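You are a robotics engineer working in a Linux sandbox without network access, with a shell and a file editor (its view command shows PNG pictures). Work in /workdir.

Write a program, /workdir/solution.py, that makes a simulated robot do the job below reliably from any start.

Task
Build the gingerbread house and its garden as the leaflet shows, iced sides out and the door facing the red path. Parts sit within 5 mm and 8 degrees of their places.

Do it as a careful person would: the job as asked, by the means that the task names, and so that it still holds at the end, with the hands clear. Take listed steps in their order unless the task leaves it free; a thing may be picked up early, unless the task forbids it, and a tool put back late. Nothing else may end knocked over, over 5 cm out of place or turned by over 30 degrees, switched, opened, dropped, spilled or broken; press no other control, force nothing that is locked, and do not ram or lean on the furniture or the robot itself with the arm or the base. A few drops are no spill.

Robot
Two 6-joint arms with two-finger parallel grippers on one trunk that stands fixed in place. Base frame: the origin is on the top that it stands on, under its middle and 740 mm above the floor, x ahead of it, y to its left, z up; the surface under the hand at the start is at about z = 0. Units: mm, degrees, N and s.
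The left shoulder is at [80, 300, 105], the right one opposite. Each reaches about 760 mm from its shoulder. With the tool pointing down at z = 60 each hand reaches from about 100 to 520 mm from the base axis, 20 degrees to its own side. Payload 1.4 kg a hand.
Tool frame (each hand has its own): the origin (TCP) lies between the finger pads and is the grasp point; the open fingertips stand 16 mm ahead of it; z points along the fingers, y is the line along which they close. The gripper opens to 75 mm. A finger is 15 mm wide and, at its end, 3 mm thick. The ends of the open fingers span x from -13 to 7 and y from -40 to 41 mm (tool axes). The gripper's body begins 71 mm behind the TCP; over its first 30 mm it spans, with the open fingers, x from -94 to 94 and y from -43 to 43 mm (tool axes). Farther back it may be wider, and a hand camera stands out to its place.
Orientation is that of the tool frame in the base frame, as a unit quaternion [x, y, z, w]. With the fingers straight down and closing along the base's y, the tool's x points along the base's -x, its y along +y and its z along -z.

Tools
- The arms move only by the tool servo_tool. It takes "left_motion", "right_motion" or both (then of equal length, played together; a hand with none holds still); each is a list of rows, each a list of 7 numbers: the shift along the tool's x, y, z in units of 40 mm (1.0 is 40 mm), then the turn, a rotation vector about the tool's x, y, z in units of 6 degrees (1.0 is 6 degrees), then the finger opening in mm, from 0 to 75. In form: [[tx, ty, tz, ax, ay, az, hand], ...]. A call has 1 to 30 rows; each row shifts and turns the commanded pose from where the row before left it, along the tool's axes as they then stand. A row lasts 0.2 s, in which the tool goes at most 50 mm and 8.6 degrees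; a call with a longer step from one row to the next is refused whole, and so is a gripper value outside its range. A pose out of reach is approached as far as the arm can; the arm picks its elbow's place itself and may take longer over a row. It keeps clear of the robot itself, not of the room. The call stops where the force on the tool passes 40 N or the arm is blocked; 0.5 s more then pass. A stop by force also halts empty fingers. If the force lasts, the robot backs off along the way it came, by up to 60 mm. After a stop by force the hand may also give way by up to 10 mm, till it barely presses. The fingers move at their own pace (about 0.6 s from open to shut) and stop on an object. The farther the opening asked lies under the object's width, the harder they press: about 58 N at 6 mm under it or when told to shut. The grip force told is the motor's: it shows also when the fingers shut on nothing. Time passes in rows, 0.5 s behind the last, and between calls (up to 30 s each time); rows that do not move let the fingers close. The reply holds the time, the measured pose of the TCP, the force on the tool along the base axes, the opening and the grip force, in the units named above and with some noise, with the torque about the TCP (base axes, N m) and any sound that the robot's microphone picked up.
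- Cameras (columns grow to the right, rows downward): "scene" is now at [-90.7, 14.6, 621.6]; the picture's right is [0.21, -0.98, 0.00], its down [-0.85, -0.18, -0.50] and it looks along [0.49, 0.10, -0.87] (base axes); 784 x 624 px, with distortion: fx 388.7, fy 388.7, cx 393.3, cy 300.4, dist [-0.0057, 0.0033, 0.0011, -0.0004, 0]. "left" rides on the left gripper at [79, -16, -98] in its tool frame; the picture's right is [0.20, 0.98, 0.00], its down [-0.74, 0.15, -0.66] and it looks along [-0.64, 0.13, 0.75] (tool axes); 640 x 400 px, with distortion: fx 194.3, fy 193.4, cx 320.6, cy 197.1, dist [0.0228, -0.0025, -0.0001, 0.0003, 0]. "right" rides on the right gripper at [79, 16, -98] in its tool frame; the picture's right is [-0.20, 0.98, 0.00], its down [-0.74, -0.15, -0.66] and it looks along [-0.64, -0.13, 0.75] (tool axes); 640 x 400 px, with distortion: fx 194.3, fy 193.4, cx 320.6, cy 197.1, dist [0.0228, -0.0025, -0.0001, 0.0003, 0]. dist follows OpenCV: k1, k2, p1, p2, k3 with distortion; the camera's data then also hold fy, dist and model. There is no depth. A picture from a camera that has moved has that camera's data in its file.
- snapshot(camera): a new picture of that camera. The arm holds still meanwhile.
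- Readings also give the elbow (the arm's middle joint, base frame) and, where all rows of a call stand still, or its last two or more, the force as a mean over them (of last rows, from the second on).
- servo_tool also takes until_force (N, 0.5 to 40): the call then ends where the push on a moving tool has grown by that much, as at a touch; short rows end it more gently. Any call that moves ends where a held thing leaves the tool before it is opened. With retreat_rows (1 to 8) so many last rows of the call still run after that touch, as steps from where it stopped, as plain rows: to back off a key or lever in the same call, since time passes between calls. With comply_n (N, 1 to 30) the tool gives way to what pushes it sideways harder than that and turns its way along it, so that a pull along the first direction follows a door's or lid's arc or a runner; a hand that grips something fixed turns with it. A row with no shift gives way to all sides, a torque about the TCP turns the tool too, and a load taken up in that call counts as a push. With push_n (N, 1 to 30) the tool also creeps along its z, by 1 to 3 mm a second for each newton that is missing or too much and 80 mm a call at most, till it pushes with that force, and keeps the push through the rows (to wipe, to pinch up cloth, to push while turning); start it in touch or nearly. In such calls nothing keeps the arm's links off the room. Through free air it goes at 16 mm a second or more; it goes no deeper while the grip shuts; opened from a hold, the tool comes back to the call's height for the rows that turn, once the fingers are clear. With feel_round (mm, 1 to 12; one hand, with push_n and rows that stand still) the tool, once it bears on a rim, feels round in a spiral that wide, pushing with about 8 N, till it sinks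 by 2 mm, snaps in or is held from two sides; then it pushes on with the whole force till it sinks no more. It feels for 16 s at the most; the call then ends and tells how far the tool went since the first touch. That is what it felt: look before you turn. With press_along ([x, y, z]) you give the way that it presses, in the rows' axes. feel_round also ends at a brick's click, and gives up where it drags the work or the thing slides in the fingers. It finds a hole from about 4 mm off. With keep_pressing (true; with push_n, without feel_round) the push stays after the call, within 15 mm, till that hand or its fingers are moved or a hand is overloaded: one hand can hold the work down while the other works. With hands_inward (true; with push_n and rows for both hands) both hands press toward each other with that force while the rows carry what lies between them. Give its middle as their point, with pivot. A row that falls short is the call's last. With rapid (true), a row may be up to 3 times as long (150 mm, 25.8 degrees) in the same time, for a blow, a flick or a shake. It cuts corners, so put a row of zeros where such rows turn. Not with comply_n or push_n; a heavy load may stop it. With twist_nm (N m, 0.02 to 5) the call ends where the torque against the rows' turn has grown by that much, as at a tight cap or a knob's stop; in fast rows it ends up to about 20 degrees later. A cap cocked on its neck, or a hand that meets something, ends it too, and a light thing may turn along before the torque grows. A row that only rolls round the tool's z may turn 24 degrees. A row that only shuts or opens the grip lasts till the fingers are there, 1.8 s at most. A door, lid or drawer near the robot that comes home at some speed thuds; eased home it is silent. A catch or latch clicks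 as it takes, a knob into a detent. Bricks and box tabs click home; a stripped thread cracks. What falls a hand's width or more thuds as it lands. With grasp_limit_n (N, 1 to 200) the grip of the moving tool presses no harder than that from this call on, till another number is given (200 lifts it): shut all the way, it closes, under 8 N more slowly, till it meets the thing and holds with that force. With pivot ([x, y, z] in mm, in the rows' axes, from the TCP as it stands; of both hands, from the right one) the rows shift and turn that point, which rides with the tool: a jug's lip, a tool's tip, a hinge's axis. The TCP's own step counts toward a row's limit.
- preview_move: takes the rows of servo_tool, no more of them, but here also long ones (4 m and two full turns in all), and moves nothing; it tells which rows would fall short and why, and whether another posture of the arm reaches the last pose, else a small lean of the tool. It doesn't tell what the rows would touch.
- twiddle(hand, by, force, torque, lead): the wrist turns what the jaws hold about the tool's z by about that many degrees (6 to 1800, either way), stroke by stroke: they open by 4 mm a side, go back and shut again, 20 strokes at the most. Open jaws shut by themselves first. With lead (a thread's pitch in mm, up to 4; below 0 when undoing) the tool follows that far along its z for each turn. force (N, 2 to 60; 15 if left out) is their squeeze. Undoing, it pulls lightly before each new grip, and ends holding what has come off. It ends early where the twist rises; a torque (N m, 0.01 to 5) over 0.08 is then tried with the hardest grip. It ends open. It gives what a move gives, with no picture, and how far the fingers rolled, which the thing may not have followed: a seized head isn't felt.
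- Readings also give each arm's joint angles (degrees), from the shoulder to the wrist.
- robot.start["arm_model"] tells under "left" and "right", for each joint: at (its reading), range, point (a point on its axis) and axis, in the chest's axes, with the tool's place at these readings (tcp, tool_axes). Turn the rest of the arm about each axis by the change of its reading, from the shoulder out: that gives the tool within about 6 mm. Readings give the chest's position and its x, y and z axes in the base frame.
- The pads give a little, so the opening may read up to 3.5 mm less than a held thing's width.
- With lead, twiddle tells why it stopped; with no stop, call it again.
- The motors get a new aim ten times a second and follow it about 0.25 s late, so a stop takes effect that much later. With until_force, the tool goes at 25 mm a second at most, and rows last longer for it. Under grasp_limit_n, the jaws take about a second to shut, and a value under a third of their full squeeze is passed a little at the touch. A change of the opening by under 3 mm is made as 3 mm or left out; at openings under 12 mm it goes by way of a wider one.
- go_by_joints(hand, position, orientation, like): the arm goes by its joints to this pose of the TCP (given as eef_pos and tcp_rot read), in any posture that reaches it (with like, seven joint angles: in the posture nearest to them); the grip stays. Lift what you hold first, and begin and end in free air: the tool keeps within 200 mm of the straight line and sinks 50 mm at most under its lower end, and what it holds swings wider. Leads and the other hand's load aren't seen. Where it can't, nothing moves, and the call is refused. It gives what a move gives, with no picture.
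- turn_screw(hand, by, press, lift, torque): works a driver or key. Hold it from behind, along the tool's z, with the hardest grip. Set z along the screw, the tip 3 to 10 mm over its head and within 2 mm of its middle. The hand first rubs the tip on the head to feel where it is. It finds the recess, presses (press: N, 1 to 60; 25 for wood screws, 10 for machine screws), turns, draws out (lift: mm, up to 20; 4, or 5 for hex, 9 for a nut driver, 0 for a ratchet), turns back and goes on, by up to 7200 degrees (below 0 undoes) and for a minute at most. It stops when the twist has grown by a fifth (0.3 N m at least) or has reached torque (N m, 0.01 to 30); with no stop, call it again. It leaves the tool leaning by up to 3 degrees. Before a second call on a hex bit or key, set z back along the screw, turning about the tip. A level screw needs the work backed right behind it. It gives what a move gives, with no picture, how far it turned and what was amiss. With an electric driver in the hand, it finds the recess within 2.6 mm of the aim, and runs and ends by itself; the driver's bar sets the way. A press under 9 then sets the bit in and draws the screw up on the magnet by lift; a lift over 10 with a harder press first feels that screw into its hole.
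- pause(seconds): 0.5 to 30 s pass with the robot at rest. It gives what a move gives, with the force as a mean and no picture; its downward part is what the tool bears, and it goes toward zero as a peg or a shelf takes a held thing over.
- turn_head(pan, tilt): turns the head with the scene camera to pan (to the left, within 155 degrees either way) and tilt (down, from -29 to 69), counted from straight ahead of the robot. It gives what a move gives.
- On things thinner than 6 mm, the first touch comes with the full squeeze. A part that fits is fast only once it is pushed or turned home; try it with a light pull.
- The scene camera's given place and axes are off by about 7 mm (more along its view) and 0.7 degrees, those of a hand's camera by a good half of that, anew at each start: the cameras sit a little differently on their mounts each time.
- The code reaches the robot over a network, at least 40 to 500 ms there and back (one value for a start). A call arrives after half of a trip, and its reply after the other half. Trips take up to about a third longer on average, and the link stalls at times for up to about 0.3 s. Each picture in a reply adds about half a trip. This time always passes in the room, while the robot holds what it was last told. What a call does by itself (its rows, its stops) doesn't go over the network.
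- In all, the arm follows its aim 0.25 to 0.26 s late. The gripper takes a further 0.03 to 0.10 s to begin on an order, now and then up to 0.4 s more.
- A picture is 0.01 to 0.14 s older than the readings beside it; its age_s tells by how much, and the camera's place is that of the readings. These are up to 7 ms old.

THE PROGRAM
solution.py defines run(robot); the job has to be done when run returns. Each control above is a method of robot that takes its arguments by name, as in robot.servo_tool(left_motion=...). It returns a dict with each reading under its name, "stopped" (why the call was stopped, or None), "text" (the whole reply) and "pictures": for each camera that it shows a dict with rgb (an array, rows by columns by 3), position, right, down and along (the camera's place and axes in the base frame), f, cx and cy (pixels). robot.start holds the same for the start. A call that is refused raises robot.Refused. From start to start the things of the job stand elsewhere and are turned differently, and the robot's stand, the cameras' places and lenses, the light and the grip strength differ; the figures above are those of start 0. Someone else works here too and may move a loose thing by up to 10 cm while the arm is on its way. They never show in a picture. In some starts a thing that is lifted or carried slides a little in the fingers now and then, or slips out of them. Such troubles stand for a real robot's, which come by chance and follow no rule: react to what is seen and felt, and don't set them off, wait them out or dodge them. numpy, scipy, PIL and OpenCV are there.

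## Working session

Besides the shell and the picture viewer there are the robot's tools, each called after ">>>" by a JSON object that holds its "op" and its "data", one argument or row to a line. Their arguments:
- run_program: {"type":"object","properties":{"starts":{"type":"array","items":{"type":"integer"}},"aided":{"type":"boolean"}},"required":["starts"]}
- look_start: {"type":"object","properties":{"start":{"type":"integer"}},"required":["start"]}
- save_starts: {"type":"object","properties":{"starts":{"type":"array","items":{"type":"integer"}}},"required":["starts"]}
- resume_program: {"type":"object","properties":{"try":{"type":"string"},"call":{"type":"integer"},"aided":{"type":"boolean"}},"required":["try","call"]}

Start 0 reads:
t: 0.0
left_eef_pos: [392.4, 296.2, 127.8]
left_tcp_rot: [-0.001, 1.0, -0.002, -0.011]
left_force: [-1.1, 0.4, -0.5]
left_wrist_torque: [0.0, -0.03, 0.01]
left_gripper_width: 75.0
left_grip_force: 0.0
left_joint angles: [0.4, 24.8, 0.0, 73.9, 82.6, 89.7, 0.5]
left_elbow: [191.0, 299.0, 345.1]
right_eef_pos: [398.5, -296.0, 128.3]
right_tcp_rot: [0.002, 1.0, 0.003, -0.01]
right_force: [1.0, -0.5, 0.8]
right_wrist_torque: [0.02, 0.04, 0.0]
right_gripper_width: 75.0
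right_grip_force: 0.1
right_joint angles: [0.4, 26.0, 0.0, 71.9, 83.1, 89.6, 0.6]
right_elbow: [195.8, -298.9, 342.1]
chest position: [0.0, 0.1, 105.0]
chest axes: [[1.0, 0.0, 0.0], [0.0, 1.0, 0.0], [0.0, 0.0, 1.0]]
head pan, tilt: [12.0, 59.9]
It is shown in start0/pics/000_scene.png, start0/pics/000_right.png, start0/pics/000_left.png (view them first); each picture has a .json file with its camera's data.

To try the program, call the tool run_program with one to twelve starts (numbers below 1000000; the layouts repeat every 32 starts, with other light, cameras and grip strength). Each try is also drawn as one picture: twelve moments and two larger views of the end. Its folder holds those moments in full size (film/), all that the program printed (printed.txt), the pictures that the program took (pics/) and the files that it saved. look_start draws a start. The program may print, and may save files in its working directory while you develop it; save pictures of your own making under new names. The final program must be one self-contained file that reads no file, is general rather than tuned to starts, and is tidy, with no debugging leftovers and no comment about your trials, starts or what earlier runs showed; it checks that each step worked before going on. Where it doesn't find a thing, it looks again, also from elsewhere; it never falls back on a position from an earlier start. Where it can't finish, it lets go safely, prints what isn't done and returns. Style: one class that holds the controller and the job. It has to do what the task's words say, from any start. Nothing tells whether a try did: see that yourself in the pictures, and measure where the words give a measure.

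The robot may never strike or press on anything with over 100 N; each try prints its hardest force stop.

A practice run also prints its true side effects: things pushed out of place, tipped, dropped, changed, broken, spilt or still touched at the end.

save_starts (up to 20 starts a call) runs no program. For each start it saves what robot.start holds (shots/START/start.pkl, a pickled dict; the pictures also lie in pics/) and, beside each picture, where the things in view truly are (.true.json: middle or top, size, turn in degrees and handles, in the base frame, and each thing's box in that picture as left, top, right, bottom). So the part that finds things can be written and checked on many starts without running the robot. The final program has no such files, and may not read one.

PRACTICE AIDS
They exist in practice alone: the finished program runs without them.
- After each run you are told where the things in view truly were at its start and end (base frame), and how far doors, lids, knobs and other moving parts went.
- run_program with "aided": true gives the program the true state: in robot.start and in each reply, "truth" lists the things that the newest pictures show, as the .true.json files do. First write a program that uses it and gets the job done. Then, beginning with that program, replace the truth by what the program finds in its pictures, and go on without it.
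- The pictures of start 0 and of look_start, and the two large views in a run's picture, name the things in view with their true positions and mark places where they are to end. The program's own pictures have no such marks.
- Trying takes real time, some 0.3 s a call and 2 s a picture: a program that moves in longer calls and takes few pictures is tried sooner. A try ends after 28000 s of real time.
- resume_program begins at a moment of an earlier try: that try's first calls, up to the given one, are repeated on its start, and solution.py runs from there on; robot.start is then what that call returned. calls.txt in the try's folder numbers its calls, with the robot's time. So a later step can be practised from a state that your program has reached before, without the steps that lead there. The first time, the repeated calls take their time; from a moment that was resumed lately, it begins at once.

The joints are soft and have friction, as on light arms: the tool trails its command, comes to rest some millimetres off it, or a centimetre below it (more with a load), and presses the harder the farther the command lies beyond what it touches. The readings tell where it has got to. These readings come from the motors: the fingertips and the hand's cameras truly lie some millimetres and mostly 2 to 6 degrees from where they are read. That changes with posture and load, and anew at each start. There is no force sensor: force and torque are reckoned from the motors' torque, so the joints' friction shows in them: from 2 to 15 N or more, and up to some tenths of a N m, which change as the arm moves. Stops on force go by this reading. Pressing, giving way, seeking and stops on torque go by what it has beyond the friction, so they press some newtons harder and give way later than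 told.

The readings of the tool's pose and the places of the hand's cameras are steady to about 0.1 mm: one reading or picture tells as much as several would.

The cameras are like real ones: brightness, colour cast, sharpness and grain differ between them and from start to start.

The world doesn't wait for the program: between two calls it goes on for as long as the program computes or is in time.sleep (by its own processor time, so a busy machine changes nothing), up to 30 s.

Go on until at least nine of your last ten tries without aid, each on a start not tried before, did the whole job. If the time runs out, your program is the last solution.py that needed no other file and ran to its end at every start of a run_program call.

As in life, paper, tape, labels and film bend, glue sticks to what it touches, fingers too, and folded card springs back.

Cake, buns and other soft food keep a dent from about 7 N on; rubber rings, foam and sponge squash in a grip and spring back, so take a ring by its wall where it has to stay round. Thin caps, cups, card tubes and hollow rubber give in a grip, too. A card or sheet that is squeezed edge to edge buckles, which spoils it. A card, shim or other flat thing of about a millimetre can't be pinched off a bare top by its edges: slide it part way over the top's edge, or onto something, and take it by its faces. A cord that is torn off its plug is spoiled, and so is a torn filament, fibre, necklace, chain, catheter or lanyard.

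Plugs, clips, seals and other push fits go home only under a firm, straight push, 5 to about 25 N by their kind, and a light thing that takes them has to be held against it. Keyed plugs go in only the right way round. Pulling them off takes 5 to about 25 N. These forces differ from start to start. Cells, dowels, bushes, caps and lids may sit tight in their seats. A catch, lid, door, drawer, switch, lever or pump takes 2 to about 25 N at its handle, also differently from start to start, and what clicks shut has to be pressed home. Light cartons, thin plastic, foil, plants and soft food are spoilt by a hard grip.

```bash
cd /workdir && ls -laR . | head -50 && cat start0/pics/*.json && nproc && python3 -V
```

```text
.:
total 16
drwxr-xr-x  4 agent agent 4096 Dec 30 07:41 .
drwxr-xr-x 22 root  root  4096 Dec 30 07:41 ..
drwxr-xr-x  2 agent agent 4096 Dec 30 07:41 pics
drwxr-xr-x  3 agent agent 4096 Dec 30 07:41 start0

./pics:
total 8
drwxr-xr-x 2 agent agent 4096 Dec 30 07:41 .
drwxr-xr-x 4 agent agent 4096 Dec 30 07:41 ..

./start0:
total 12
drwxr-xr-x 3 agent agent 4096 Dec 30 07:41 .
drwxr-xr-x 4 agent agent 4096 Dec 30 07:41 ..
drwxr-xr-x 2 agent agent 4096 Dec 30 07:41 pics

./start0/pics:
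total 1444
drwxr-xr-x 2 agent agent   4096 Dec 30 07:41 .
drwxr-xr-x 3 agent agent   4096 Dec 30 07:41 ..
-rw-r--r-- 1 agent agent    274 Jan  1  1970 000_left.json
-rw-r--r-- 1 agent agent 394098 Jan  1  1970 000_left.png
-rw-r--r-- 1 agent agent    276 Jan  1  1970 000_right.json
-rw-r--r-- 1 agent agent 363059 Jan  1  1970 000_right.png
-rw-r--r-- 1 agent agent    273 Jan  1  1970 000_scene.json
-rw-r--r-- 1 agent agent 693645 Jan  1  1970 000_scene.png
{"position": [316.6, 279.4, 227.8], "right": [-0.2045, 0.9789, 0.0016], "down": [0.7535, 0.1564, 0.6385], "along": [0.6248, 0.1317, -0.7695], "f": 194.3, "cx": 320.6, "cy": 197.1, "fy": 193.4, "dist": [0.0228, -0.0025, -0.0001, 0.0003, 0], "model": "radial", "age_s": 0.026}{"position": [322.2, -279.6, 228.4], "right": [0.2065, 0.9784, 0.0046], "down": [0.7505, -0.1614, 0.6409], "along": [0.6278, -0.1289, -0.7676], "f": 194.3, "cx": 320.6, "cy": 197.1, "fy": 193.4, "dist": [0.0228, -0.0025, -0.0001, 0.0003, 0], "model": "radial", "age_s": 0.026}{"position": [-90.7, 14.6, 621.6], "right": [0.2072, -0.9783, 0.0], "down": [-0.8463, -0.1793, -0.5016], "along": [0.4907, 0.1039, -0.8651], "f": 388.7, "cx": 393.3, "cy": 300.4, "fy": 388.7, "dist": [-0.0057, 0.0033, 0.0011, -0.0004, 0], "model": "radial", "age_s": 0.022}2
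Python 3.13.15
```

View /workdir/start0/pics/000_scene.png

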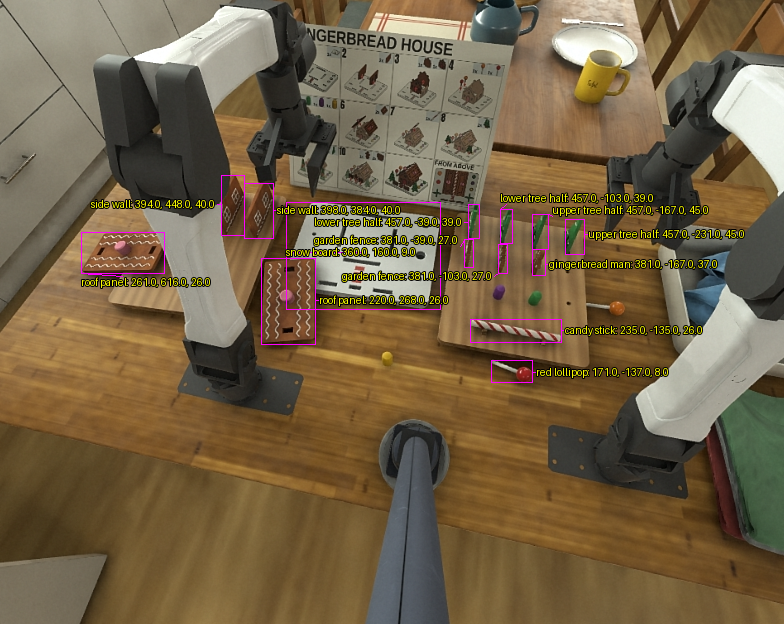

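View /workdir/start0/pics/000_right.png

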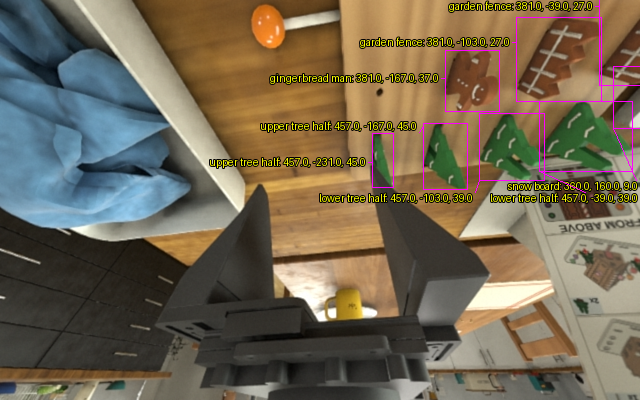

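View /workdir/start0/pics/000_left.png

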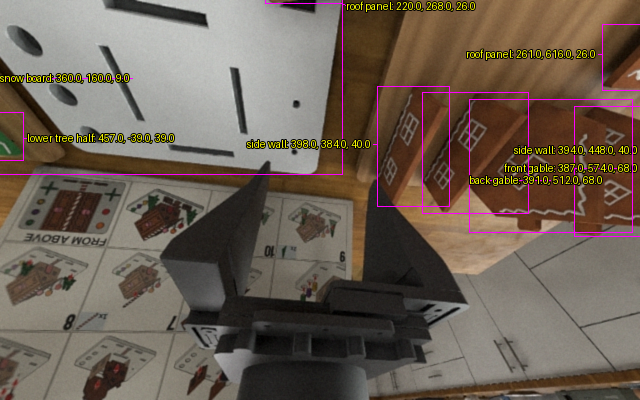

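>>> {"op": "save_starts", "data": {
  "starts": [0,1,2,3,4,5,6,7,8,9,10,11,12,13,14,15]
}}

```text
shots/0: start.pkl, pics/000_scene.true.json, pics/000_right.true.json, pics/000_left.true.json
shots/1: start.pkl, pics/000_scene.true.json, pics/000_right.true.json, pics/000_left.true.json
shots/2: start.pkl, pics/000_scene.true.json, pics/000_right.true.json, pics/000_left.true.json
shots/3: start.pkl, pics/000_scene.true.json, pics/000_right.true.json, pics/000_left.true.json
shots/4: start.pkl, pics/000_scene.true.json, pics/000_right.true.json, pics/000_left.true.json
shots/5: start.pkl, pics/000_scene.true.json, pics/000_right.true.json, pics/000_left.true.json
shots/6: start.pkl, pics/000_scene.true.json, pics/000_right.true.json, pics/000_left.true.json
shots/7: start.pkl, pics/000_scene.true.json, pics/000_right.true.json, pics/000_left.true.json
shots/8: start.pkl, pics/000_scene.true.json, pics/000_right.true.json, pics/000_left.true.json
shots/9: start.pkl, pics/000_scene.true.json, pics/000_right.true.json, pics/000_left.true.json
shots/10: start.pkl, pics/000_scene.true.json, pics/000_right.true.json, pics/000_left.true.json
shots/11: start.pkl, pics/000_scene.true.json, pics/000_right.true.json, pics/000_left.true.json
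shots/12: start.pkl, pics/000_scene.true.json, pics/000_right.true.json, pics/000_left.true.json
shots/13: start.pkl, pics/000_scene.true.json, pics/000_right.true.json, pics/000_left.true.json
shots/14: start.pkl, pics/000_scene.true.json, pics/000_right.true.json, pics/000_left.true.json
shots/15: start.pkl, pics/000_scene.true.json, pics/000_right.true.json, pics/000_left.true.json
```

>>> {"op": "look_start", "data": {
  "start": 1
}}

```text
t: 0.0
left_eef_pos: [397.1, 295.4, 126.6]
left_tcp_rot: [-0.001, 1.0, -0.004, -0.004]
left_force: [-0.3, -0.5, -0.5]
left_wrist_torque: [0.02, 0.01, 0.0]
left_gripper_width: 74.9
left_grip_force: 0.1
left_joint angles: [0.5, 24.9, 0.0, 73.8, 81.7, 89.6, 0.6]
left_elbow: [190.9, 299.2, 344.0]
right_eef_pos: [395.9, -296.4, 124.7]
right_tcp_rot: [0.005, 1.0, 0.002, -0.01]
right_force: [-0.8, 1.3, 0.7]
right_wrist_torque: [0.0, 0.01, 0.01]
right_gripper_width: 74.9
right_grip_force: 0.1
right_joint angles: [0.4, 25.3, 0.0, 73.8, 82.0, 89.8, 0.9]
right_elbow: [192.9, -299.0, 343.9]
chest position: [-0.1, 0.1, 104.9]
chest axes: [[1.0, 0.0, 0.0], [0.0, 1.0, 0.0], [0.0, 0.0, 1.0]]
head pan, tilt: [16.4, 53.8]
pictures: runs/002_start1/pics/000_scene.png, runs/002_start1/pics/000_right.png, runs/002_start1/pics/000_left.png
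```

```bash
cd /workdir && ls shots/0 shots/0/pics && cat shots/0/pics/000_scene.true.json && echo && python3 -c "
import pickle
d=pickle.load(open('shots/0/start.pkl','rb'))
for k,v in d.items():
    if k=='pictures':
        for c,p in v.items(): print(c,{a:(b if a!='rgb' else b.shape) for a,b in p.items()})
    else: print(k,':',v)
"; pip list 2>/dev/null; free -g; which gcc g++ cc
```

```text
shots/0:
pics
start.pkl

shots/0/pics:
000_left.json
000_left.png
000_left.true.json
000_right.json
000_right.png
000_right.true.json
000_scene.json
000_scene.png
000_scene.true.json
{"time_s": 0.0, "things": [{"name": "snow board", "centre": [360.0, 160.0, 9.0], "size": [276.0, 212.0, 18.0], "yaw": -88.0, "tilt": 0, "foot_top_z": [0.0, 18.0], "box": [286, 202, 440, 309]}, {"name": "front gable", "centre": [387.0, 574.0, 68.0], "size": [110.0, 10.0, 126.0], "yaw": 3.0, "tilt": 0, "foot_top_z": [5.0, 131.0]}, {"name": "side wall", "centre": [394.0, 448.0, 40.0], "size": [111.0, 7.0, 70.0], "yaw": 3.0, "tilt": 0, "foot_top_z": [5.0, 75.0], "box": [221, 175, 244, 235]}, {"name": "roof panel", "centre": [220.0, 268.0, 26.0], "size": [94.0, 158.0, 25.0], "yaw": -75.0, "tilt": 9, "foot_top_z": [0.0, 52.0], "box": [261, 258, 315, 344]}, {"name": "lower tree half", "centre": [457.0, -39.0, 39.0], "size": [56.0, 7.0, 70.0], "yaw": 0.0, "tilt": 0, "foot_top_z": [5.0, 74.0], "box": [468, 204, 479, 238]}, {"name": "upper tree half", "centre": [457.0, -167.0, 45.0], "size": [56.0, 7.0, 82.0], "yaw": 0.0, "tilt": 0, "foot_top_z": [4.0, 86.0], "box": [532, 214, 548, 249]}, {"name": "garden fence", "centre": [381.0, -39.0, 27.0], "size": [48.0, 7.0, 46.0], "yaw": 0.0, "tilt": 0, "foot_top_z": [5.0, 50.0], "box": [464, 239, 473, 267]}, {"name": "back gable", "centre": [391.0, 512.0, 68.0], "size":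 [110.0, 7.0, 126.0], "yaw": 3.0, "tilt": 0, "foot_top_z": [5.0, 131.0]}, {"name": "side wall", "centre": [398.0, 384.0, 40.0], "size": [111.0, 7.0, 70.0], "yaw": 3.0, "tilt": 0, "foot_top_z": [5.0, 75.0], "box": [244, 183, 273, 238]}, {"name": "roof panel", "centre": [261.0, 616.0, 26.0], "size": [94.0, 158.0, 25.0], "yaw": -175.0, "tilt": 10, "foot_top_z": [0.0, 52.0], "box": [81, 232, 164, 273]}, {"name": "lower tree half", "centre": [457.0, -103.0, 39.0], "size": [56.0, 7.0, 70.0], "yaw": 0.0, "tilt": 0, "foot_top_z": [5.0, 74.0], "box": [500, 209, 512, 243]}, {"name": "upper tree half", "centre": [457.0, -231.0, 45.0], "size": [56.0, 7.0, 82.0], "yaw": 0.0, "tilt": 0, "foot_top_z": [4.0, 86.0], "box": [565, 219, 584, 254]}, {"name": "garden fence", "centre": [381.0, -103.0, 27.0], "size": [48.0, 7.0, 46.0], "yaw": 0.0, "tilt": 0, "foot_top_z": [5.0, 50.0], "box": [498, 244, 507, 273]}, {"name": "gingerbread man", "centre": [381.0, -167.0, 37.0], "size": [40.0, 7.0, 65.0], "yaw": 0.0, "tilt": 0, "foot_top_z": [5.0, 70.0], "box": [532, 249, 545, 275]}, {"name": "candy stick", "centre": [235.0, -135.0, 26.0], "size": [150.0, 12.0, 12.0], "yaw": -90.0, "tilt": 0, "foot_top_z": [20.0, 32.0], "box": [470, 319, 561, 342]}, {"name": "red lollipop", "centre": [171.0, -137.0, 8.0], "size": [25.0, 25.0, 68.0], "yaw": 142.0, "tilt": 81, "foot_top_z": [-13.0, 29.0], "box": [491, 360, 532, 382]}]}
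stopped : None
text : t: 0.0
left_eef_pos: [392.4, 296.2, 127.8]
left_tcp_rot: [-0.001, 1.0, -0.002, -0.011]
left_force: [-1.1, 0.4, -0.5]
left_wrist_torque: [0.0, -0.03, 0.01]
left_gripper_width: 75.0
left_grip_force: 0.0
left_joint angles: [0.4, 24.8, 0.0, 73.9, 82.6, 89.7, 0.5]
left_elbow: [191.0, 299.0, 345.1]
right_eef_pos: [398.5, -296.0, 128.3]
right_tcp_rot: [0.002, 1.0, 0.003, -0.01]
right_force: [1.0, -0.5, 0.8]
right_wrist_torque: [0.02, 0.04, 0.0]
right_gripper_width: 75.0
right_grip_force: 0.1
right_joint angles: [0.4, 26.0, 0.0, 71.9, 83.1, 89.6, 0.6]
right_elbow: [195.8, -298.9, 342.1]
chest position: [0.0, 0.1, 105.0]
chest axes: [[1.0, 0.0, 0.0], [0.0, 1.0, 0.0], [0.0, 0.0, 1.0]]
head pan, tilt: [12.0, 59.9]
t : 0.0
left_eef_pos : [392.4, 296.2, 127.8]
left_tcp_rot : [-0.001, 1.0, -0.002, -0.011]
left_force : [-1.1, 0.4, -0.5]
left_wrist_torque : [0.0, -0.03, 0.01]
left_gripper_width : 75.0
left_grip_force : 0.0
left_joint angles : [0.4, 24.8, 0.0, 73.9, 82.6, 89.7, 0.5]
left_elbow : [191.0, 299.0, 345.1]
right_eef_pos : [398.5, -296.0, 128.3]
right_tcp_rot : [0.002, 1.0, 0.003, -0.01]
right_force : [1.0, -0.5, 0.8]
right_wrist_torque : [0.02, 0.04, 0.0]
right_gripper_width : 75.0
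right_grip_force : 0.1
right_joint angles : [0.4, 26.0, 0.0, 71.9, 83.1, 89.6, 0.6]
right_elbow : [195.8, -298.9, 342.1]
chest position : [0.0, 0.1, 105.0]
chest axes : [[1.0, 0.0, 0.0], [0.0, 1.0, 0.0], [0.0, 0.0, 1.0]]
head pan, tilt : [12.0, 59.9]
scene {'position': array([-90.7,  14.6, 621.6]), 'right': array([ 0.2072, -0.9783,  0.    ]), 'down': array([-0.8463, -0.1793, -0.5016]), 'along': array([ 0.4907,  0.1039, -0.8651]), 'f': 388.7, 'cx': 393.3, 'cy': 300.4, 'fy': 388.7, 'dist': array([-0.0057,  0.0033,  0.0011, -0.0004,  0.    ]), 'model': 'radial', 'age_s': 0.022, 'rgb': (624, 784, 3)}
right {'position': array([ 322.2, -279.6,  228.4]), 'right': array([0.2065, 0.9784, 0.0046]), 'down': array([ 0.7505, -0.1614,  0.6409]), 'along': array([ 0.6278, -0.1289, -0.7676]), 'f': 194.3, 'cx': 320.6, 'cy': 197.1, 'fy': 193.4, 'dist': array([ 0.0228, -0.0025, -0.0001,  0.0003,  0.    ]), 'model': 'radial', 'age_s': 0.026, 'rgb': (400, 640, 3)}
left {'position': array([316.6, 279.4, 227.8]), 'right': array([-0.2045,  0.9789,  0.0016]), 'down': array([0.7535, 0.1564, 0.6385]), 'along': array([ 0.6248,  0.1317, -0.7695]), 'f': 194.3, 'cx': 320.6, 'cy': 197.1, 'fy': 193.4, 'dist': array([ 0.0228, -0.0025, -0.0001,  0.0003,  0.    ]), 'model': 'radial', 'age_s': 0.026, 'rgb': (400, 640, 3)}
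arm_model : {'left': {'at': [0.43, 24.82, 0.0, 73.88, 82.62, 89.69, 0.51], 'range': [[-148.0, 173.0], [-88.0, 118.0], [0.0, 0.0], [2.0, 175.0], [-88.0, 88.0], [2.0, 178.0], [-118.0, 118.0]], 'point': [[60.0, 300.0, -40.9], [80.0, 299.8, 0.0], [80.0, 299.8, 0.0], [190.8, 299.0, 239.6], [442.1, 297.1, 261.9], [479.9, 296.8, 187.0], [439.6, 296.9, 152.6]], 'axis': [[0.0, 0.0, -1.0], [0.0076, 1.0, 0.0], [0.0, 0.0, 0.0], [0.0076, 1.0, 0.0], [0.0076, 1.0, 0.0], [0.9997, -0.0076, -0.023], [0.0231, 0.0053, 0.9997]], 'slides': [False, False, False, False, False, False, False], 'tcp': [392.5, 296.2, 22.7], 'tool_axes': [[-0.9997, -0.0014, 0.0231], [-0.0015, 1.0, -0.0052], [-0.0231, -0.0053, -0.9997]]}, 'right': {'at': [0.39, 26.04, 0.0, 71.89, 83.12, 89.58, 0.58], 'range': [[-148.0, 173.0], [-88.0, 118.0], [0.0, 0.0], [2.0, 175.0], [-88.0, 88.0], [2.0, 178.0], [-118.0, 118.0]], 'point': [[60.0, -300.0, -40.9], [80.0, -299.8, 0.0], [80.0, -299.8, 0.0], [195.9, -299.0, 237.2], [446.8, -297.3, 262.8], [485.0, -297.1, 188.1], [444.8, -297.1, 153.5]], 'axis': [[0.0, 0.0, 1.0], [-0.0069, 1.0, 0.0], [0.0, 0.0, 0.0], [-0.0069, 1.0, 0.0], [-0.0069, 1.0, 0.0], [-0.9998, -0.0069, 0.0185], [-0.0186, 0.0072, -0.9998]], 'slides': [False, False, False, False, False, False, False], 'tcp': [398.4, -296.0, 23.4], 'tool_axes': [[-0.9998, 0.0033, 0.0186], [0.0034, 1.0, 0.0071], [-0.0186, 0.0072, -0.9998]]}}
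               total        used        free      shared  buff/cache   available
Mem:               3           0           3           0           0           3
Swap:              0           0           0which: no gcc in (/usr/local/sbin:/usr/local/bin:/usr/sbin:/usr/bin:/sbin:/bin)
which: no g++ in (/usr/local/sbin:/usr/local/bin:/usr/sbin:/usr/bin:/sbin:/bin)
which: no cc in (/usr/local/sbin:/usr/local/bin:/usr/sbin:/usr/bin:/sbin:/bin)
```

View /workdir/runs/002_start1/pics/000_scene.png

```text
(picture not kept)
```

```bash
cd /workdir && python3 -c "
import json,glob
for s in range(16):
    T={}
    for c in ['scene','left','right']:
        d=json.load(open(f'shots/{s}/pics/000_{c}.true.json'))
        for t in d['things']:
            T[(t['name'],tuple(t['centre']))]=t
    print('---',s, len(T))
    for k,t in T.items():
        if s<3 or t['name'] in ('snow board','roof panel','red lollipop','front gable','candy stick') or 'gum' in t['name'] or 'loll' in t['name']:
            print('  ',t['name'],t['centre'],t['size'],t['yaw'],t['tilt'],t['foot_top_z'], {a:b for a,b in t.items() if a not in ('name','centre','size','yaw','tilt','foot_top_z','box')})
"
python3 - <<'E'
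from PIL import Image
ims=[Image.open(f'/workdir/shots/{s}/pics/000_scene.png').crop((0,0,784,470)) for s in range(6)]
W=Image.new('RGB',(784*2,470*3))
for i,im in enumerate(ims): W.paste(im,((i%2)*784,(i//2)*470))
W.save('/workdir/pics/m0.png')
E
python3 -c "import numpy,scipy,cv2,PIL;print(numpy.__version__,scipy.__version__,cv2.__version__,PIL.__version__)"
```

```text
--- 0 16
   snow board [360.0, 160.0, 9.0] [276.0, 212.0, 18.0] -88.0 0 [0.0, 18.0] {}
   front gable [387.0, 574.0, 68.0] [110.0, 10.0, 126.0] 3.0 0 [5.0, 131.0] {}
   side wall [394.0, 448.0, 40.0] [111.0, 7.0, 70.0] 3.0 0 [5.0, 75.0] {}
   roof panel [220.0, 268.0, 26.0] [94.0, 158.0, 25.0] -75.0 9 [0.0, 52.0] {}
   lower tree half [457.0, -39.0, 39.0] [56.0, 7.0, 70.0] 0.0 0 [5.0, 74.0] {}
   upper tree half [457.0, -167.0, 45.0] [56.0, 7.0, 82.0] 0.0 0 [4.0, 86.0] {}
   garden fence [381.0, -39.0, 27.0] [48.0, 7.0, 46.0] 0.0 0 [5.0, 50.0] {}
   back gable [391.0, 512.0, 68.0] [110.0, 7.0, 126.0] 3.0 0 [5.0, 131.0] {}
   side wall [398.0, 384.0, 40.0] [111.0, 7.0, 70.0] 3.0 0 [5.0, 75.0] {}
   roof panel [261.0, 616.0, 26.0] [94.0, 158.0, 25.0] -175.0 10 [0.0, 52.0] {}
   lower tree half [457.0, -103.0, 39.0] [56.0, 7.0, 70.0] 0.0 0 [5.0, 74.0] {}
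   upper tree half [457.0, -231.0, 45.0] [56.0, 7.0, 82.0] 0.0 0 [4.0, 86.0] {}
   garden fence [381.0, -103.0, 27.0] [48.0, 7.0, 46.0] 0.0 0 [5.0, 50.0] {}
   gingerbread man [381.0, -167.0, 37.0] [40.0, 7.0, 65.0] 0.0 0 [5.0, 70.0] {}
   candy stick [235.0, -135.0, 26.0] [150.0, 12.0, 12.0] -90.0 0 [20.0, 32.0] {}
   red lollipop [171.0, -137.0, 8.0] [25.0, 25.0, 68.0] 142.0 81 [-13.0, 29.0] {}
--- 1 16
   snow board [308.0, 167.0, 9.0] [276.0, 212.0, 18.0] -93.0 0 [0.0, 18.0] {}
   front gable [416.0, 550.0, 68.0] [110.0, 10.0, 126.0] -3.0 0 [5.0, 131.0] {}
   side wall [409.0, 424.0, 40.0] [111.0, 7.0, 70.0] -3.0 0 [5.0, 75.0] {}
   roof panel [236.0, 312.0, 30.0] [94.0, 158.0, 25.0] -133.0 1 [16.0, 45.0] {}
   lower tree half [457.0, -39.0, 39.0] [56.0, 7.0, 70.0] 0.0 0 [5.0, 74.0] {}
   upper tree half [457.0, -167.0, 45.0] [56.0, 7.0, 82.0] 0.0 0 [4.0, 86.0] {}
   garden fence [381.0, -39.0, 27.0] [48.0, 7.0, 46.0] 0.0 0 [5.0, 50.0] {}
   back gable [412.0, 488.0, 68.0] [110.0, 7.0, 126.0] -3.0 0 [5.0, 131.0] {}
   side wall [405.0, 360.0, 40.0] [111.0, 7.0, 70.0] -3.0 0 [5.0, 75.0] {}
   roof panel [216.0, 613.0, 26.0] [94.0, 158.0, 25.0] -135.0 9 [0.0, 52.0] {}
   lower tree half [457.0, -103.0, 39.0] [56.0, 7.0, 70.0] 0.0 0 [5.0, 74.0] {}
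   upper tree half [457.0, -231.0, 45.0] [56.0, 7.0, 82.0] 0.0 0 [4.0, 86.0] {}
   garden fence [381.0, -103.0, 27.0] [48.0, 7.0, 46.0] 0.0 0 [5.0, 50.0] {}
   gingerbread man [381.0, -167.0, 37.0] [40.0, 7.0, 65.0] 0.0 0 [5.0, 70.0] {}
   candy stick [235.0, -135.0, 26.0] [150.0, 12.0, 12.0] -90.0 0 [20.0, 32.0] {}
   red lollipop [427.0, -279.0, 16.0] [25.0, 25.0, 68.0] -35.0 99 [-2.0, 34.0] {}
--- 2 16
   snow board [327.0, -120.0, 9.0] [276.0, 212.0, 18.0] -92.0 0 [0.0, 18.0] {}
   front gable [426.0, 266.0, 68.0] [110.0, 10.0, 126.0] -2.0 0 [5.0, 131.0] {}
   side wall [421.0, 140.0, 40.0] [111.0, 7.0, 70.0] -2.0 0 [5.0, 75.0] {}
   roof panel [161.0, 89.0, 25.0] [94.0, 158.0, 25.0] 31.0 9 [0.0, 50.0] {}
   lower tree half [457.0, -339.0, 39.0] [56.0, 7.0, 70.0] 0.0 0 [5.0, 74.0] {}
   upper tree half [457.0, -467.0, 45.0] [56.0, 7.0, 82.0] 0.0 0 [4.0, 86.0] {}
   garden fence [381.0, -339.0, 27.0] [48.0, 7.0, 46.0] 0.0 0 [5.0, 50.0] {}
   back gable [424.0, 204.0, 68.0] [110.0, 7.0, 126.0] -2.0 0 [5.0, 131.0] {}
   side wall [419.0, 76.0, 40.0] [111.0, 7.0, 70.0] -2.0 0 [5.0, 75.0] {}
   roof panel [234.0, 312.0, 28.0] [94.0, 158.0, 25.0] 178.0 11 [0.0, 55.0] {}
   lower tree half [457.0, -403.0, 39.0] [56.0, 7.0, 70.0] 0.0 0 [5.0, 74.0] {}
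   upper tree half [457.0, -531.0, 45.0] [56.0, 7.0, 82.0] 0.0 0 [4.0, 86.0] {}
   garden fence [381.0, -403.0, 27.0] [48.0, 7.0, 46.0] 0.0 0 [5.0, 50.0] {}
   gingerbread man [381.0, -467.0, 37.0] [40.0, 7.0, 65.0] 0.0 0 [5.0, 70.0] {}
   candy stick [235.0, -435.0, 26.0] [150.0, 12.0, 12.0] -90.0 0 [20.0, 32.0] {}
   red lollipop [490.0, -634.0, 8.0] [25.0, 25.0, 68.0] 140.0 81 [-13.0, 29.0] {}
--- 3 16
   snow board [345.0, 160.0, 9.0] [276.0, 212.0, 18.0] -90.0 0 [0.0, 18.0] {}
   front gable [408.0, 548.0, 68.0] [110.0, 10.0, 126.0] 3.0 0 [5.0, 131.0] {}
   roof panel [391.0, 87.0, 31.0] [94.0, 158.0, 25.0] 176.0 0 [18.0, 43.0] {}
   roof panel [224.0, 536.0, 29.0] [94.0, 158.0, 25.0] -100.0 0 [16.0, 41.0] {}
   candy stick [235.0, -135.0, 26.0] [150.0, 12.0, 12.0] -90.0 0 [20.0, 32.0] {}
   red lollipop [553.0, -143.0, 8.0] [25.0, 25.0, 68.0] 130.0 81 [-13.0, 29.0] {}
--- 4 16
   snow board [353.0, -136.0, 9.0] [276.0, 212.0, 18.0] -90.0 0 [0.0, 18.0] {}
   front gable [402.0, 274.0, 68.0] [110.0, 10.0, 126.0] -4.0 0 [5.0, 131.0] {}
   roof panel [243.0, -95.0, 30.0] [94.0, 158.0, 25.0] 76.0 12 [0.0, 60.0] {}
   roof panel [249.0, 255.0, 29.0] [94.0, 158.0, 25.0] -94.0 0 [16.0, 41.0] {}
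   candy stick [235.0, -435.0, 26.0] [150.0, 12.0, 12.0] -90.0 0 [20.0, 32.0] {}
   red lollipop [343.0, -648.0, 8.0] [25.0, 25.0, 68.0] 87.0 81 [-13.0, 29.0] {}
--- 5 16
   snow board [356.0, -233.0, 9.0] [276.0, 212.0, 18.0] -97.0 0 [0.0, 18.0] {}
   front gable [422.0, 179.0, 68.0] [110.0, 10.0, 126.0] 1.0 0 [5.0, 131.0] {}
   roof panel [395.0, -191.0, 31.0] [94.0, 158.0, 25.0] -60.0 0 [18.0, 43.0] {}
   roof panel [206.0, 96.0, 29.0] [94.0, 158.0, 25.0] -126.0 0 [16.0, 41.0] {}
   candy stick [235.0, -535.0, 26.0] [150.0, 12.0, 12.0] -90.0 0 [20.0, 32.0] {}
   red lollipop [291.0, -731.0, 8.0] [25.0, 25.0, 68.0] 36.0 81 [-13.0, 29.0] {}
--- 6 16
   snow board [317.0, 120.0, 9.0] [276.0, 212.0, 18.0] -81.0 0 [0.0, 18.0] {}
   front gable [406.0, 518.0, 68.0] [110.0, 10.0, 126.0] 0.0 0 [5.0, 131.0] {}
   roof panel [181.0, 416.0, 29.0] [94.0, 158.0, 25.0] 100.0 0 [16.0, 41.0] {}
   roof panel [257.0, 163.0, 31.0] [94.0, 158.0, 25.0] -128.0 0 [18.0, 43.0] {}
   candy stick [235.0, -185.0, 26.0] [150.0, 12.0, 12.0] -90.0 0 [20.0, 32.0] {}
   red lollipop [393.0, -367.0, 8.0] [25.0, 25.0, 68.0] 118.0 81 [-13.0, 29.0] {}
--- 7 16
   snow board [341.0, 159.0, 9.0] [276.0, 212.0, 18.0] -85.0 0 [0.0, 18.0] {}
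   front gable [406.0, 562.0, 68.0] [110.0, 10.0, 126.0] -7.0 0 [5.0, 131.0] {}
   roof panel [293.0, 148.0, 31.0] [94.0, 158.0, 25.0] 127.0 0 [18.0, 43.0] {}
   roof panel [229.0, 643.0, 25.0] [94.0, 158.0, 25.0] -3.0 9 [0.0, 49.0] {}
   candy stick [235.0, -135.0, 26.0] [150.0, 12.0, 12.0] -90.0 0 [20.0, 32.0] {}
   red lollipop [113.0, 7.0, 8.0] [25.0, 25.0, 68.0] -85.0 81 [-13.0, 29.0] {}
--- 8 16
   snow board [337.0, 169.0, 9.0] [276.0, 212.0, 18.0] -90.0 0 [0.0, 18.0] {}
   front gable [425.0, 561.0, 68.0] [110.0, 10.0, 126.0] -5.0 0 [5.0, 131.0] {}
   roof panel [330.0, 227.0, 31.0] [94.0, 158.0, 25.0] -163.0 0 [18.0, 43.0] {}
   roof panel [167.0, 522.0, 25.0] [94.0, 158.0, 25.0] -163.0 10 [0.0, 51.0] {}
   candy stick [235.0, -135.0, 26.0] [150.0, 12.0, 12.0] -90.0 0 [20.0, 32.0] {}
   red lollipop [327.0, -276.0, 16.0] [25.0, 25.0, 68.0] 37.0 100 [-2.0, 34.0] {}
--- 9 16
   snow board [330.0, 153.0, 9.0] [276.0, 212.0, 18.0] -88.0 0 [0.0, 18.0] {}
   front gable [423.0, 558.0, 68.0] [110.0, 10.0, 126.0] 2.0 0 [5.0, 131.0] {}
   roof panel [226.0, 179.0, 31.0] [94.0, 158.0, 25.0] 148.0 0 [18.0, 43.0] {}
   roof panel [181.0, 482.0, 27.0] [94.0, 158.0, 25.0] -77.0 10 [0.0, 54.0] {}
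   candy stick [235.0, -135.0, 26.0] [150.0, 12.0, 12.0] -90.0 0 [20.0, 32.0] {}
   red lollipop [182.0, -147.0, 16.0] [25.0, 25.0, 68.0] -136.0 99 [-2.0, 34.0] {}
--- 10 16
   snow board [339.0, 171.0, 9.0] [276.0, 212.0, 18.0] -103.0 0 [0.0, 18.0] {}
   front gable [401.0, 570.0, 68.0] [110.0, 10.0, 126.0] -2.0 0 [5.0, 131.0] {}
   roof panel [231.0, 152.0, 31.0] [94.0, 158.0, 25.0] -153.0 0 [18.0, 43.0] {}
   roof panel [206.0, 601.0, 29.0] [94.0, 158.0, 25.0] -154.0 0 [16.0, 41.0] {}
   candy stick [235.0, -135.0, 26.0] [150.0, 12.0, 12.0] -90.0 0 [20.0, 32.0] {}
   red lollipop [577.0, -153.0, 8.0] [25.0, 25.0, 68.0] 81.0 81 [-13.0, 29.0] {}
--- 11 16
   snow board [332.0, 150.0, 9.0] [276.0, 212.0, 18.0] -90.0 0 [0.0, 18.0] {}
   front gable [420.0, 539.0, 68.0] [110.0, 10.0, 126.0] 0.0 0 [5.0, 131.0] {}
   roof panel [243.0, 275.0, 31.0] [94.0, 158.0, 25.0] 120.0 0 [18.0, 43.0] {}
   roof panel [206.0, 559.0, 29.0] [94.0, 158.0, 25.0] 2.0 0 [16.0, 41.0] {}
   candy stick [235.0, -135.0, 26.0] [150.0, 12.0, 12.0] -90.0 0 [20.0, 32.0] {}
   red lollipop [424.0, -266.0, 18.0] [25.0, 25.0, 68.0] 29.0 106 [-7.0, 43.0] {}
--- 12 16
   snow board [335.0, 164.0, 9.0] [276.0, 212.0, 18.0] -82.0 0 [0.0, 18.0] {}
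   front gable [402.0, 562.0, 68.0] [110.0, 10.0, 126.0] -5.0 0 [5.0, 131.0] {}
   roof panel [254.0, 126.0, 31.0] [94.0, 158.0, 25.0] 17.0 0 [18.0, 43.0] {}
   roof panel [220.0, 578.0, 29.0] [94.0, 158.0, 25.0] 45.0 0 [16.0, 41.0] {}
   candy stick [235.0, -135.0, 26.0] [150.0, 12.0, 12.0] -90.0 0 [20.0, 32.0] {}
   red lollipop [543.0, -119.0, 8.0] [25.0, 25.0, 68.0] 6.0 81 [-13.0, 29.0] {}
--- 13 16
   snow board [348.0, -148.0, 9.0] [276.0, 212.0, 18.0] -90.0 0 [0.0, 18.0] {}
   front gable [389.0, 260.0, 68.0] [110.0, 10.0, 126.0] 6.0 0 [5.0, 131.0] {}
   roof panel [167.0, 9.0, 27.0] [94.0, 158.0, 25.0] 135.0 10 [0.0, 53.0] {}
   roof panel [205.0, 306.0, 24.0] [94.0, 158.0, 25.0] -29.0 7 [0.0, 49.0] {}
   candy stick [235.0, -435.0, 26.0] [150.0, 12.0, 12.0] -90.0 0 [20.0, 32.0] {}
   red lollipop [408.0, -642.0, 8.0] [25.0, 25.0, 68.0] 38.0 81 [-13.0, 29.0] {}
--- 14 16
   snow board [335.0, -143.0, 9.0] [276.0, 212.0, 18.0] -94.0 0 [0.0, 18.0] {}
   front gable [393.0, 283.0, 68.0] [110.0, 10.0, 126.0] 3.0 0 [5.0, 131.0] {}
   roof panel [268.0, -132.0, 31.0] [94.0, 158.0, 25.0] 75.0 0 [18.0, 43.0] {}
   roof panel [229.0, 180.0, 29.0] [94.0, 158.0, 25.0] -37.0 0 [16.0, 41.0] {}
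   candy stick [235.0, -435.0, 26.0] [150.0, 12.0, 12.0] -90.0 0 [20.0, 32.0] {}
   red lollipop [534.0, -502.0, 8.0] [25.0, 25.0, 68.0] 16.0 81 [-13.0, 29.0] {}
--- 15 16
   snow board [309.0, -149.0, 9.0] [276.0, 212.0, 18.0] -92.0 0 [0.0, 18.0] {}
   front gable [409.0, 278.0, 68.0] [110.0, 10.0, 126.0] 5.0 0 [5.0, 131.0] {}
   roof panel [147.0, 92.0, 24.0] [94.0, 158.0, 25.0] -63.0 7 [0.0, 47.0] {}
   roof panel [252.0, 310.0, 26.0] [94.0, 158.0, 25.0] -74.0 13 [0.0, 52.0] {}
   candy stick [235.0, -435.0, 26.0] [150.0, 12.0, 12.0] -90.0 0 [20.0, 32.0] {}
   red lollipop [186.0, -520.0, 15.0] [25.0, 25.0, 68.0] -22.0 99 [-6.0, 36.0] {}
2.3.5 1.16.1 4.12.0 12.3.0
```

View /workdir/pics/m0.png

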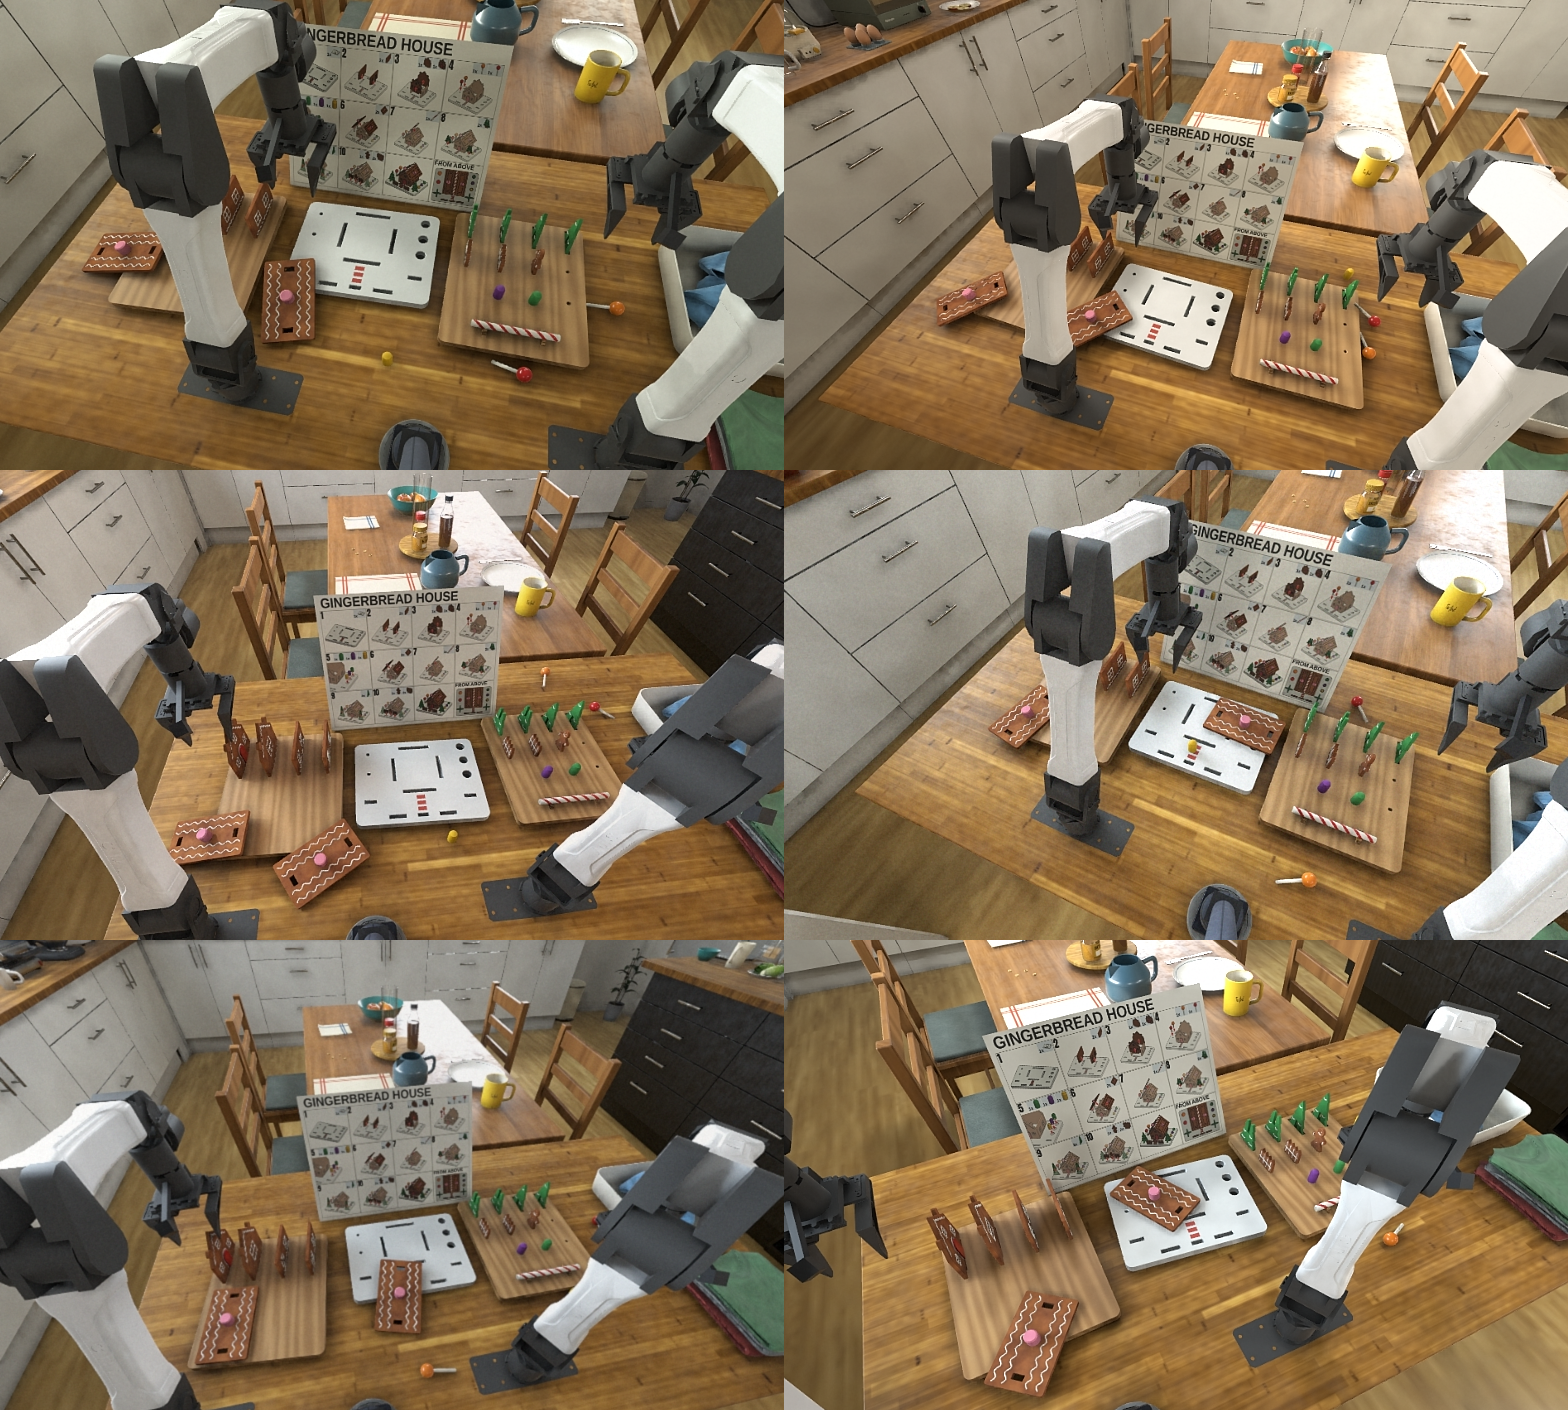

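```bash
mkdir -p /workdir/dev && cd /workdir && cat > solution.py <<'E'
import numpy as np, time, os, sys
from scipy.spatial.transform import Rotation as Rot
def show(tag,r):
    print('==',tag,r['stopped'],list(r['pictures'].keys()) if r.get('pictures') else None)
    print(r['text'])
def run(robot):
    print(os.getcwd(), os.listdir('.'), sys.version, os.cpu_count())
    print([a for a in dir(robot) if not a.startswith('_')])
    print(robot.start.get('truth'))
    t=time.time()
    r=robot.servo_tool(left_motion=[[0,0,-0.5,0,0,0,75]]*5); show('up100',r); print(time.time()-t)
    r=robot.servo_tool(left_motion=[[0,0,0,0,0,0,75]]*2); show('still',r); print(time.time()-t)
    r=robot.servo_tool(left_motion=[[0,0,0,0,0,0,75]]*2); show('still',r); print(time.time()-t)
    for i in range(4):
        r=robot.servo_tool(left_motion=[[0,0.025,0,0,0,0,75]]); print(r['left_eef_pos'],r['left_tcp_rot'],r['left_force'])
    r=robot.preview_move(left_motion=[[-10,0,0,0,0,0,75]]); print(r); print(time.time()-t)
    r=robot.snapshot(camera='left'); show('snap',r); print(time.time()-t)
    r=robot.pause(seconds=0.5); show('pause',r); print(time.time()-t)
    r=robot.turn_head(pan=10,tilt=40); show('head',r); print(time.time()-t)
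    r=robot.go_by_joints(hand='left',position=[350,400,250],orientation=[0,1,0,0]); show('gbj',r); print(time.time()-t)
    r=robot.servo_tool(left_motion=[[0,0,0,0,0,0,75]]*2); show('still',r); print(time.time()-t)
    r=robot.snapshot(camera='scene'); show('snap',r); print(time.time()-t)
E
```

```text
(no output)
```

>>> {"op": "run_program", "data": {
  "starts": [0],
  "aided": true
}}

```text
start 0: the program crashed; ended at 12 s after 12 calls; force stops 0; side effects: none; picture: runs/003_start0/film.png
truly, at the start (base frame, mm): snow board middle [360.0, 160.0, 9.0], turned -88.0 degrees; front gable middle [387.0, 574.0, 68.0], turned 3.0 degrees; side wall middle [394.0, 448.0, 40.0], turned 3.0 degrees; roof panel middle [220.0, 268.0, 26.0], turned -75.0 degrees; lower tree half middle [457.0, -39.0, 39.0], turned 0.0 degrees; upper tree half middle [457.0, -167.0, 45.0], turned 0.0 degrees; garden fence middle [381.0, -39.0, 27.0], turned 0.0 degrees; back gable middle [391.0, 512.0, 68.0], turned 3.0 degrees; side wall middle [398.0, 384.0, 40.0], turned 3.0 degrees; roof panel middle [261.0, 616.0, 26.0], turned -175.0 degrees; lower tree half middle [457.0, -103.0, 39.0], turned 0.0 degrees; upper tree half middle [457.0, -231.0, 45.0], turned 0.0 degrees; garden fence middle [381.0, -103.0, 27.0], turned 0.0 degrees; gingerbread man middle [381.0, -167.0, 37.0], turned 0.0 degrees; candy stick middle [235.0, -135.0, 26.0], turned -90.0 degrees; red lollipop middle [171.0, -137.0, 8.0], turned 142.0 degrees
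truly, at the end (base frame, mm): snow board middle [360.0, 160.0, 9.0], turned -88.0 degrees; front gable middle [387.0, 574.0, 68.0], turned 3.0 degrees; side wall middle [394.0, 448.0, 40.0], turned 3.0 degrees; roof panel middle [220.0, 268.0, 26.0], turned -75.0 degrees; lower tree half middle [457.0, -39.0, 39.0], turned 0.0 degrees; upper tree half middle [457.0, -167.0, 45.0], turned 0.0 degrees; garden fence middle [381.0, -39.0, 27.0], turned 0.0 degrees; back gable middle [391.0, 512.0, 68.0], turned 3.0 degrees; side wall middle [398.0, 384.0, 40.0], turned 3.0 degrees; roof panel middle [261.0, 616.0, 26.0], turned -175.0 degrees; lower tree half middle [457.0, -103.0, 39.0], turned 0.0 degrees; upper tree half middle [457.0, -231.0, 45.0], turned 0.0 degrees; garden fence middle [381.0, -103.0, 27.0], turned 0.0 degrees; gingerbread man middle [381.0, -167.0, 37.0], turned 0.0 degrees; candy stick middle [235.0, -135.0, 26.0], turned -90.0 degrees; red lollipop middle [171.0, -137.0, 8.0], turned 142.0 degrees
.0, 'tilt': 0, 'foot_top_z': [20.0, 32.0]}, {'name': 'red lollipop', 'centre': [171.0, -137.0, 8.0], 'size': [25.0, 25.0, 68.0], 'yaw': 142.0, 'tilt': 81, 'foot_top_z': [-13.0, 29.0]}], 'pictures': {}}
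5.55495810508728
== snap None ['left']
taken
6.335842847824097
== pause None None
t: 10.3
left_eef_pos: [392.0, 299.6, 150.2]
left_tcp_rot: [-0.002, 1.0, -0.003, -0.008]
left_force: [-3.1, -0.9, -1.4]
left_mean force: [-3.08, -0.75, -1.56]
left_wrist_torque: [0.0, -0.02, 0.05]
left_gripper_width: 75.0
left_grip_force: 0.1
left_joint angles: [-0.1, 25.1, 0.0, 68.3, 87.6, 89.7, 0.1]
left_elbow: [192.1, 300.0, 344.0]
right_eef_pos: [398.5, -295.9, 128.3]
right_tcp_rot: [0.002, 1.0, 0.003, -0.01]
right_force: [-0.1, -0.3, 0.6]
right_mean force: [-0.16, 0.12, 0.27]
right_wrist_torque: [0.03, -0.02, 0.0]
right_gripper_width: 75.0
right_grip_force: 0.1
right_joint angles: [0.4, 26.1, 0.0, 71.9, 83.1, 89.6, 0.6]
right_elbow: [195.8, -298.9, 342.1]
chest position: [0.0, 0.1, 105.0]
chest axes: [[1.0, 0.0, 0.0], [0.0, 1.0, 0.0], [0.0, 0.0, 1.0]]
head pan, tilt: [12.0, 59.9]
7.482138633728027
== head None None
t: 11.9
left_eef_pos: [392.0, 299.6, 150.3]
left_tcp_rot: [-0.002, 1.0, -0.003, -0.008]
left_force: [-3.3, -1.9, -2.2]
left_wrist_torque: [0.03, 0.0, 0.05]
left_gripper_width: 75.0
left_grip_force: 0.0
left_joint angles: [-0.1, 25.1, 0.0, 68.3, 87.6, 89.7, 0.1]
left_elbow: [192.1, 300.0, 344.0]
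right_eef_pos: [398.5, -295.9, 128.3]
right_tcp_rot: [0.002, 1.0, 0.003, -0.01]
right_force: [0.2, -0.3, -0.6]
right_wrist_torque: [0.01, -0.01, 0.01]
right_gripper_width: 75.0
right_grip_force: 0.1
right_joint angles: [0.4, 26.1, 0.0, 71.9, 83.1, 89.6, 0.6]
right_elbow: [195.8, -298.9, 342.1]
chest position: [0.0, 0.1, 105.0]
chest axes: [[1.0, 0.0, 0.0], [0.0, 1.0, 0.0], [0.0, 0.0, 1.0]]
head pan, tilt: [10.0, 39.9]
8.635132312774658
Traceback (most recent call last):
  File "solution.py", line 20, in run
    r=robot.go_by_joints(hand='left',position=[350,400,250],orientation=[0,1,0,0]); show('gbj',r); print(time.time()-t)
Refused: it found no way there; nothing moved
```

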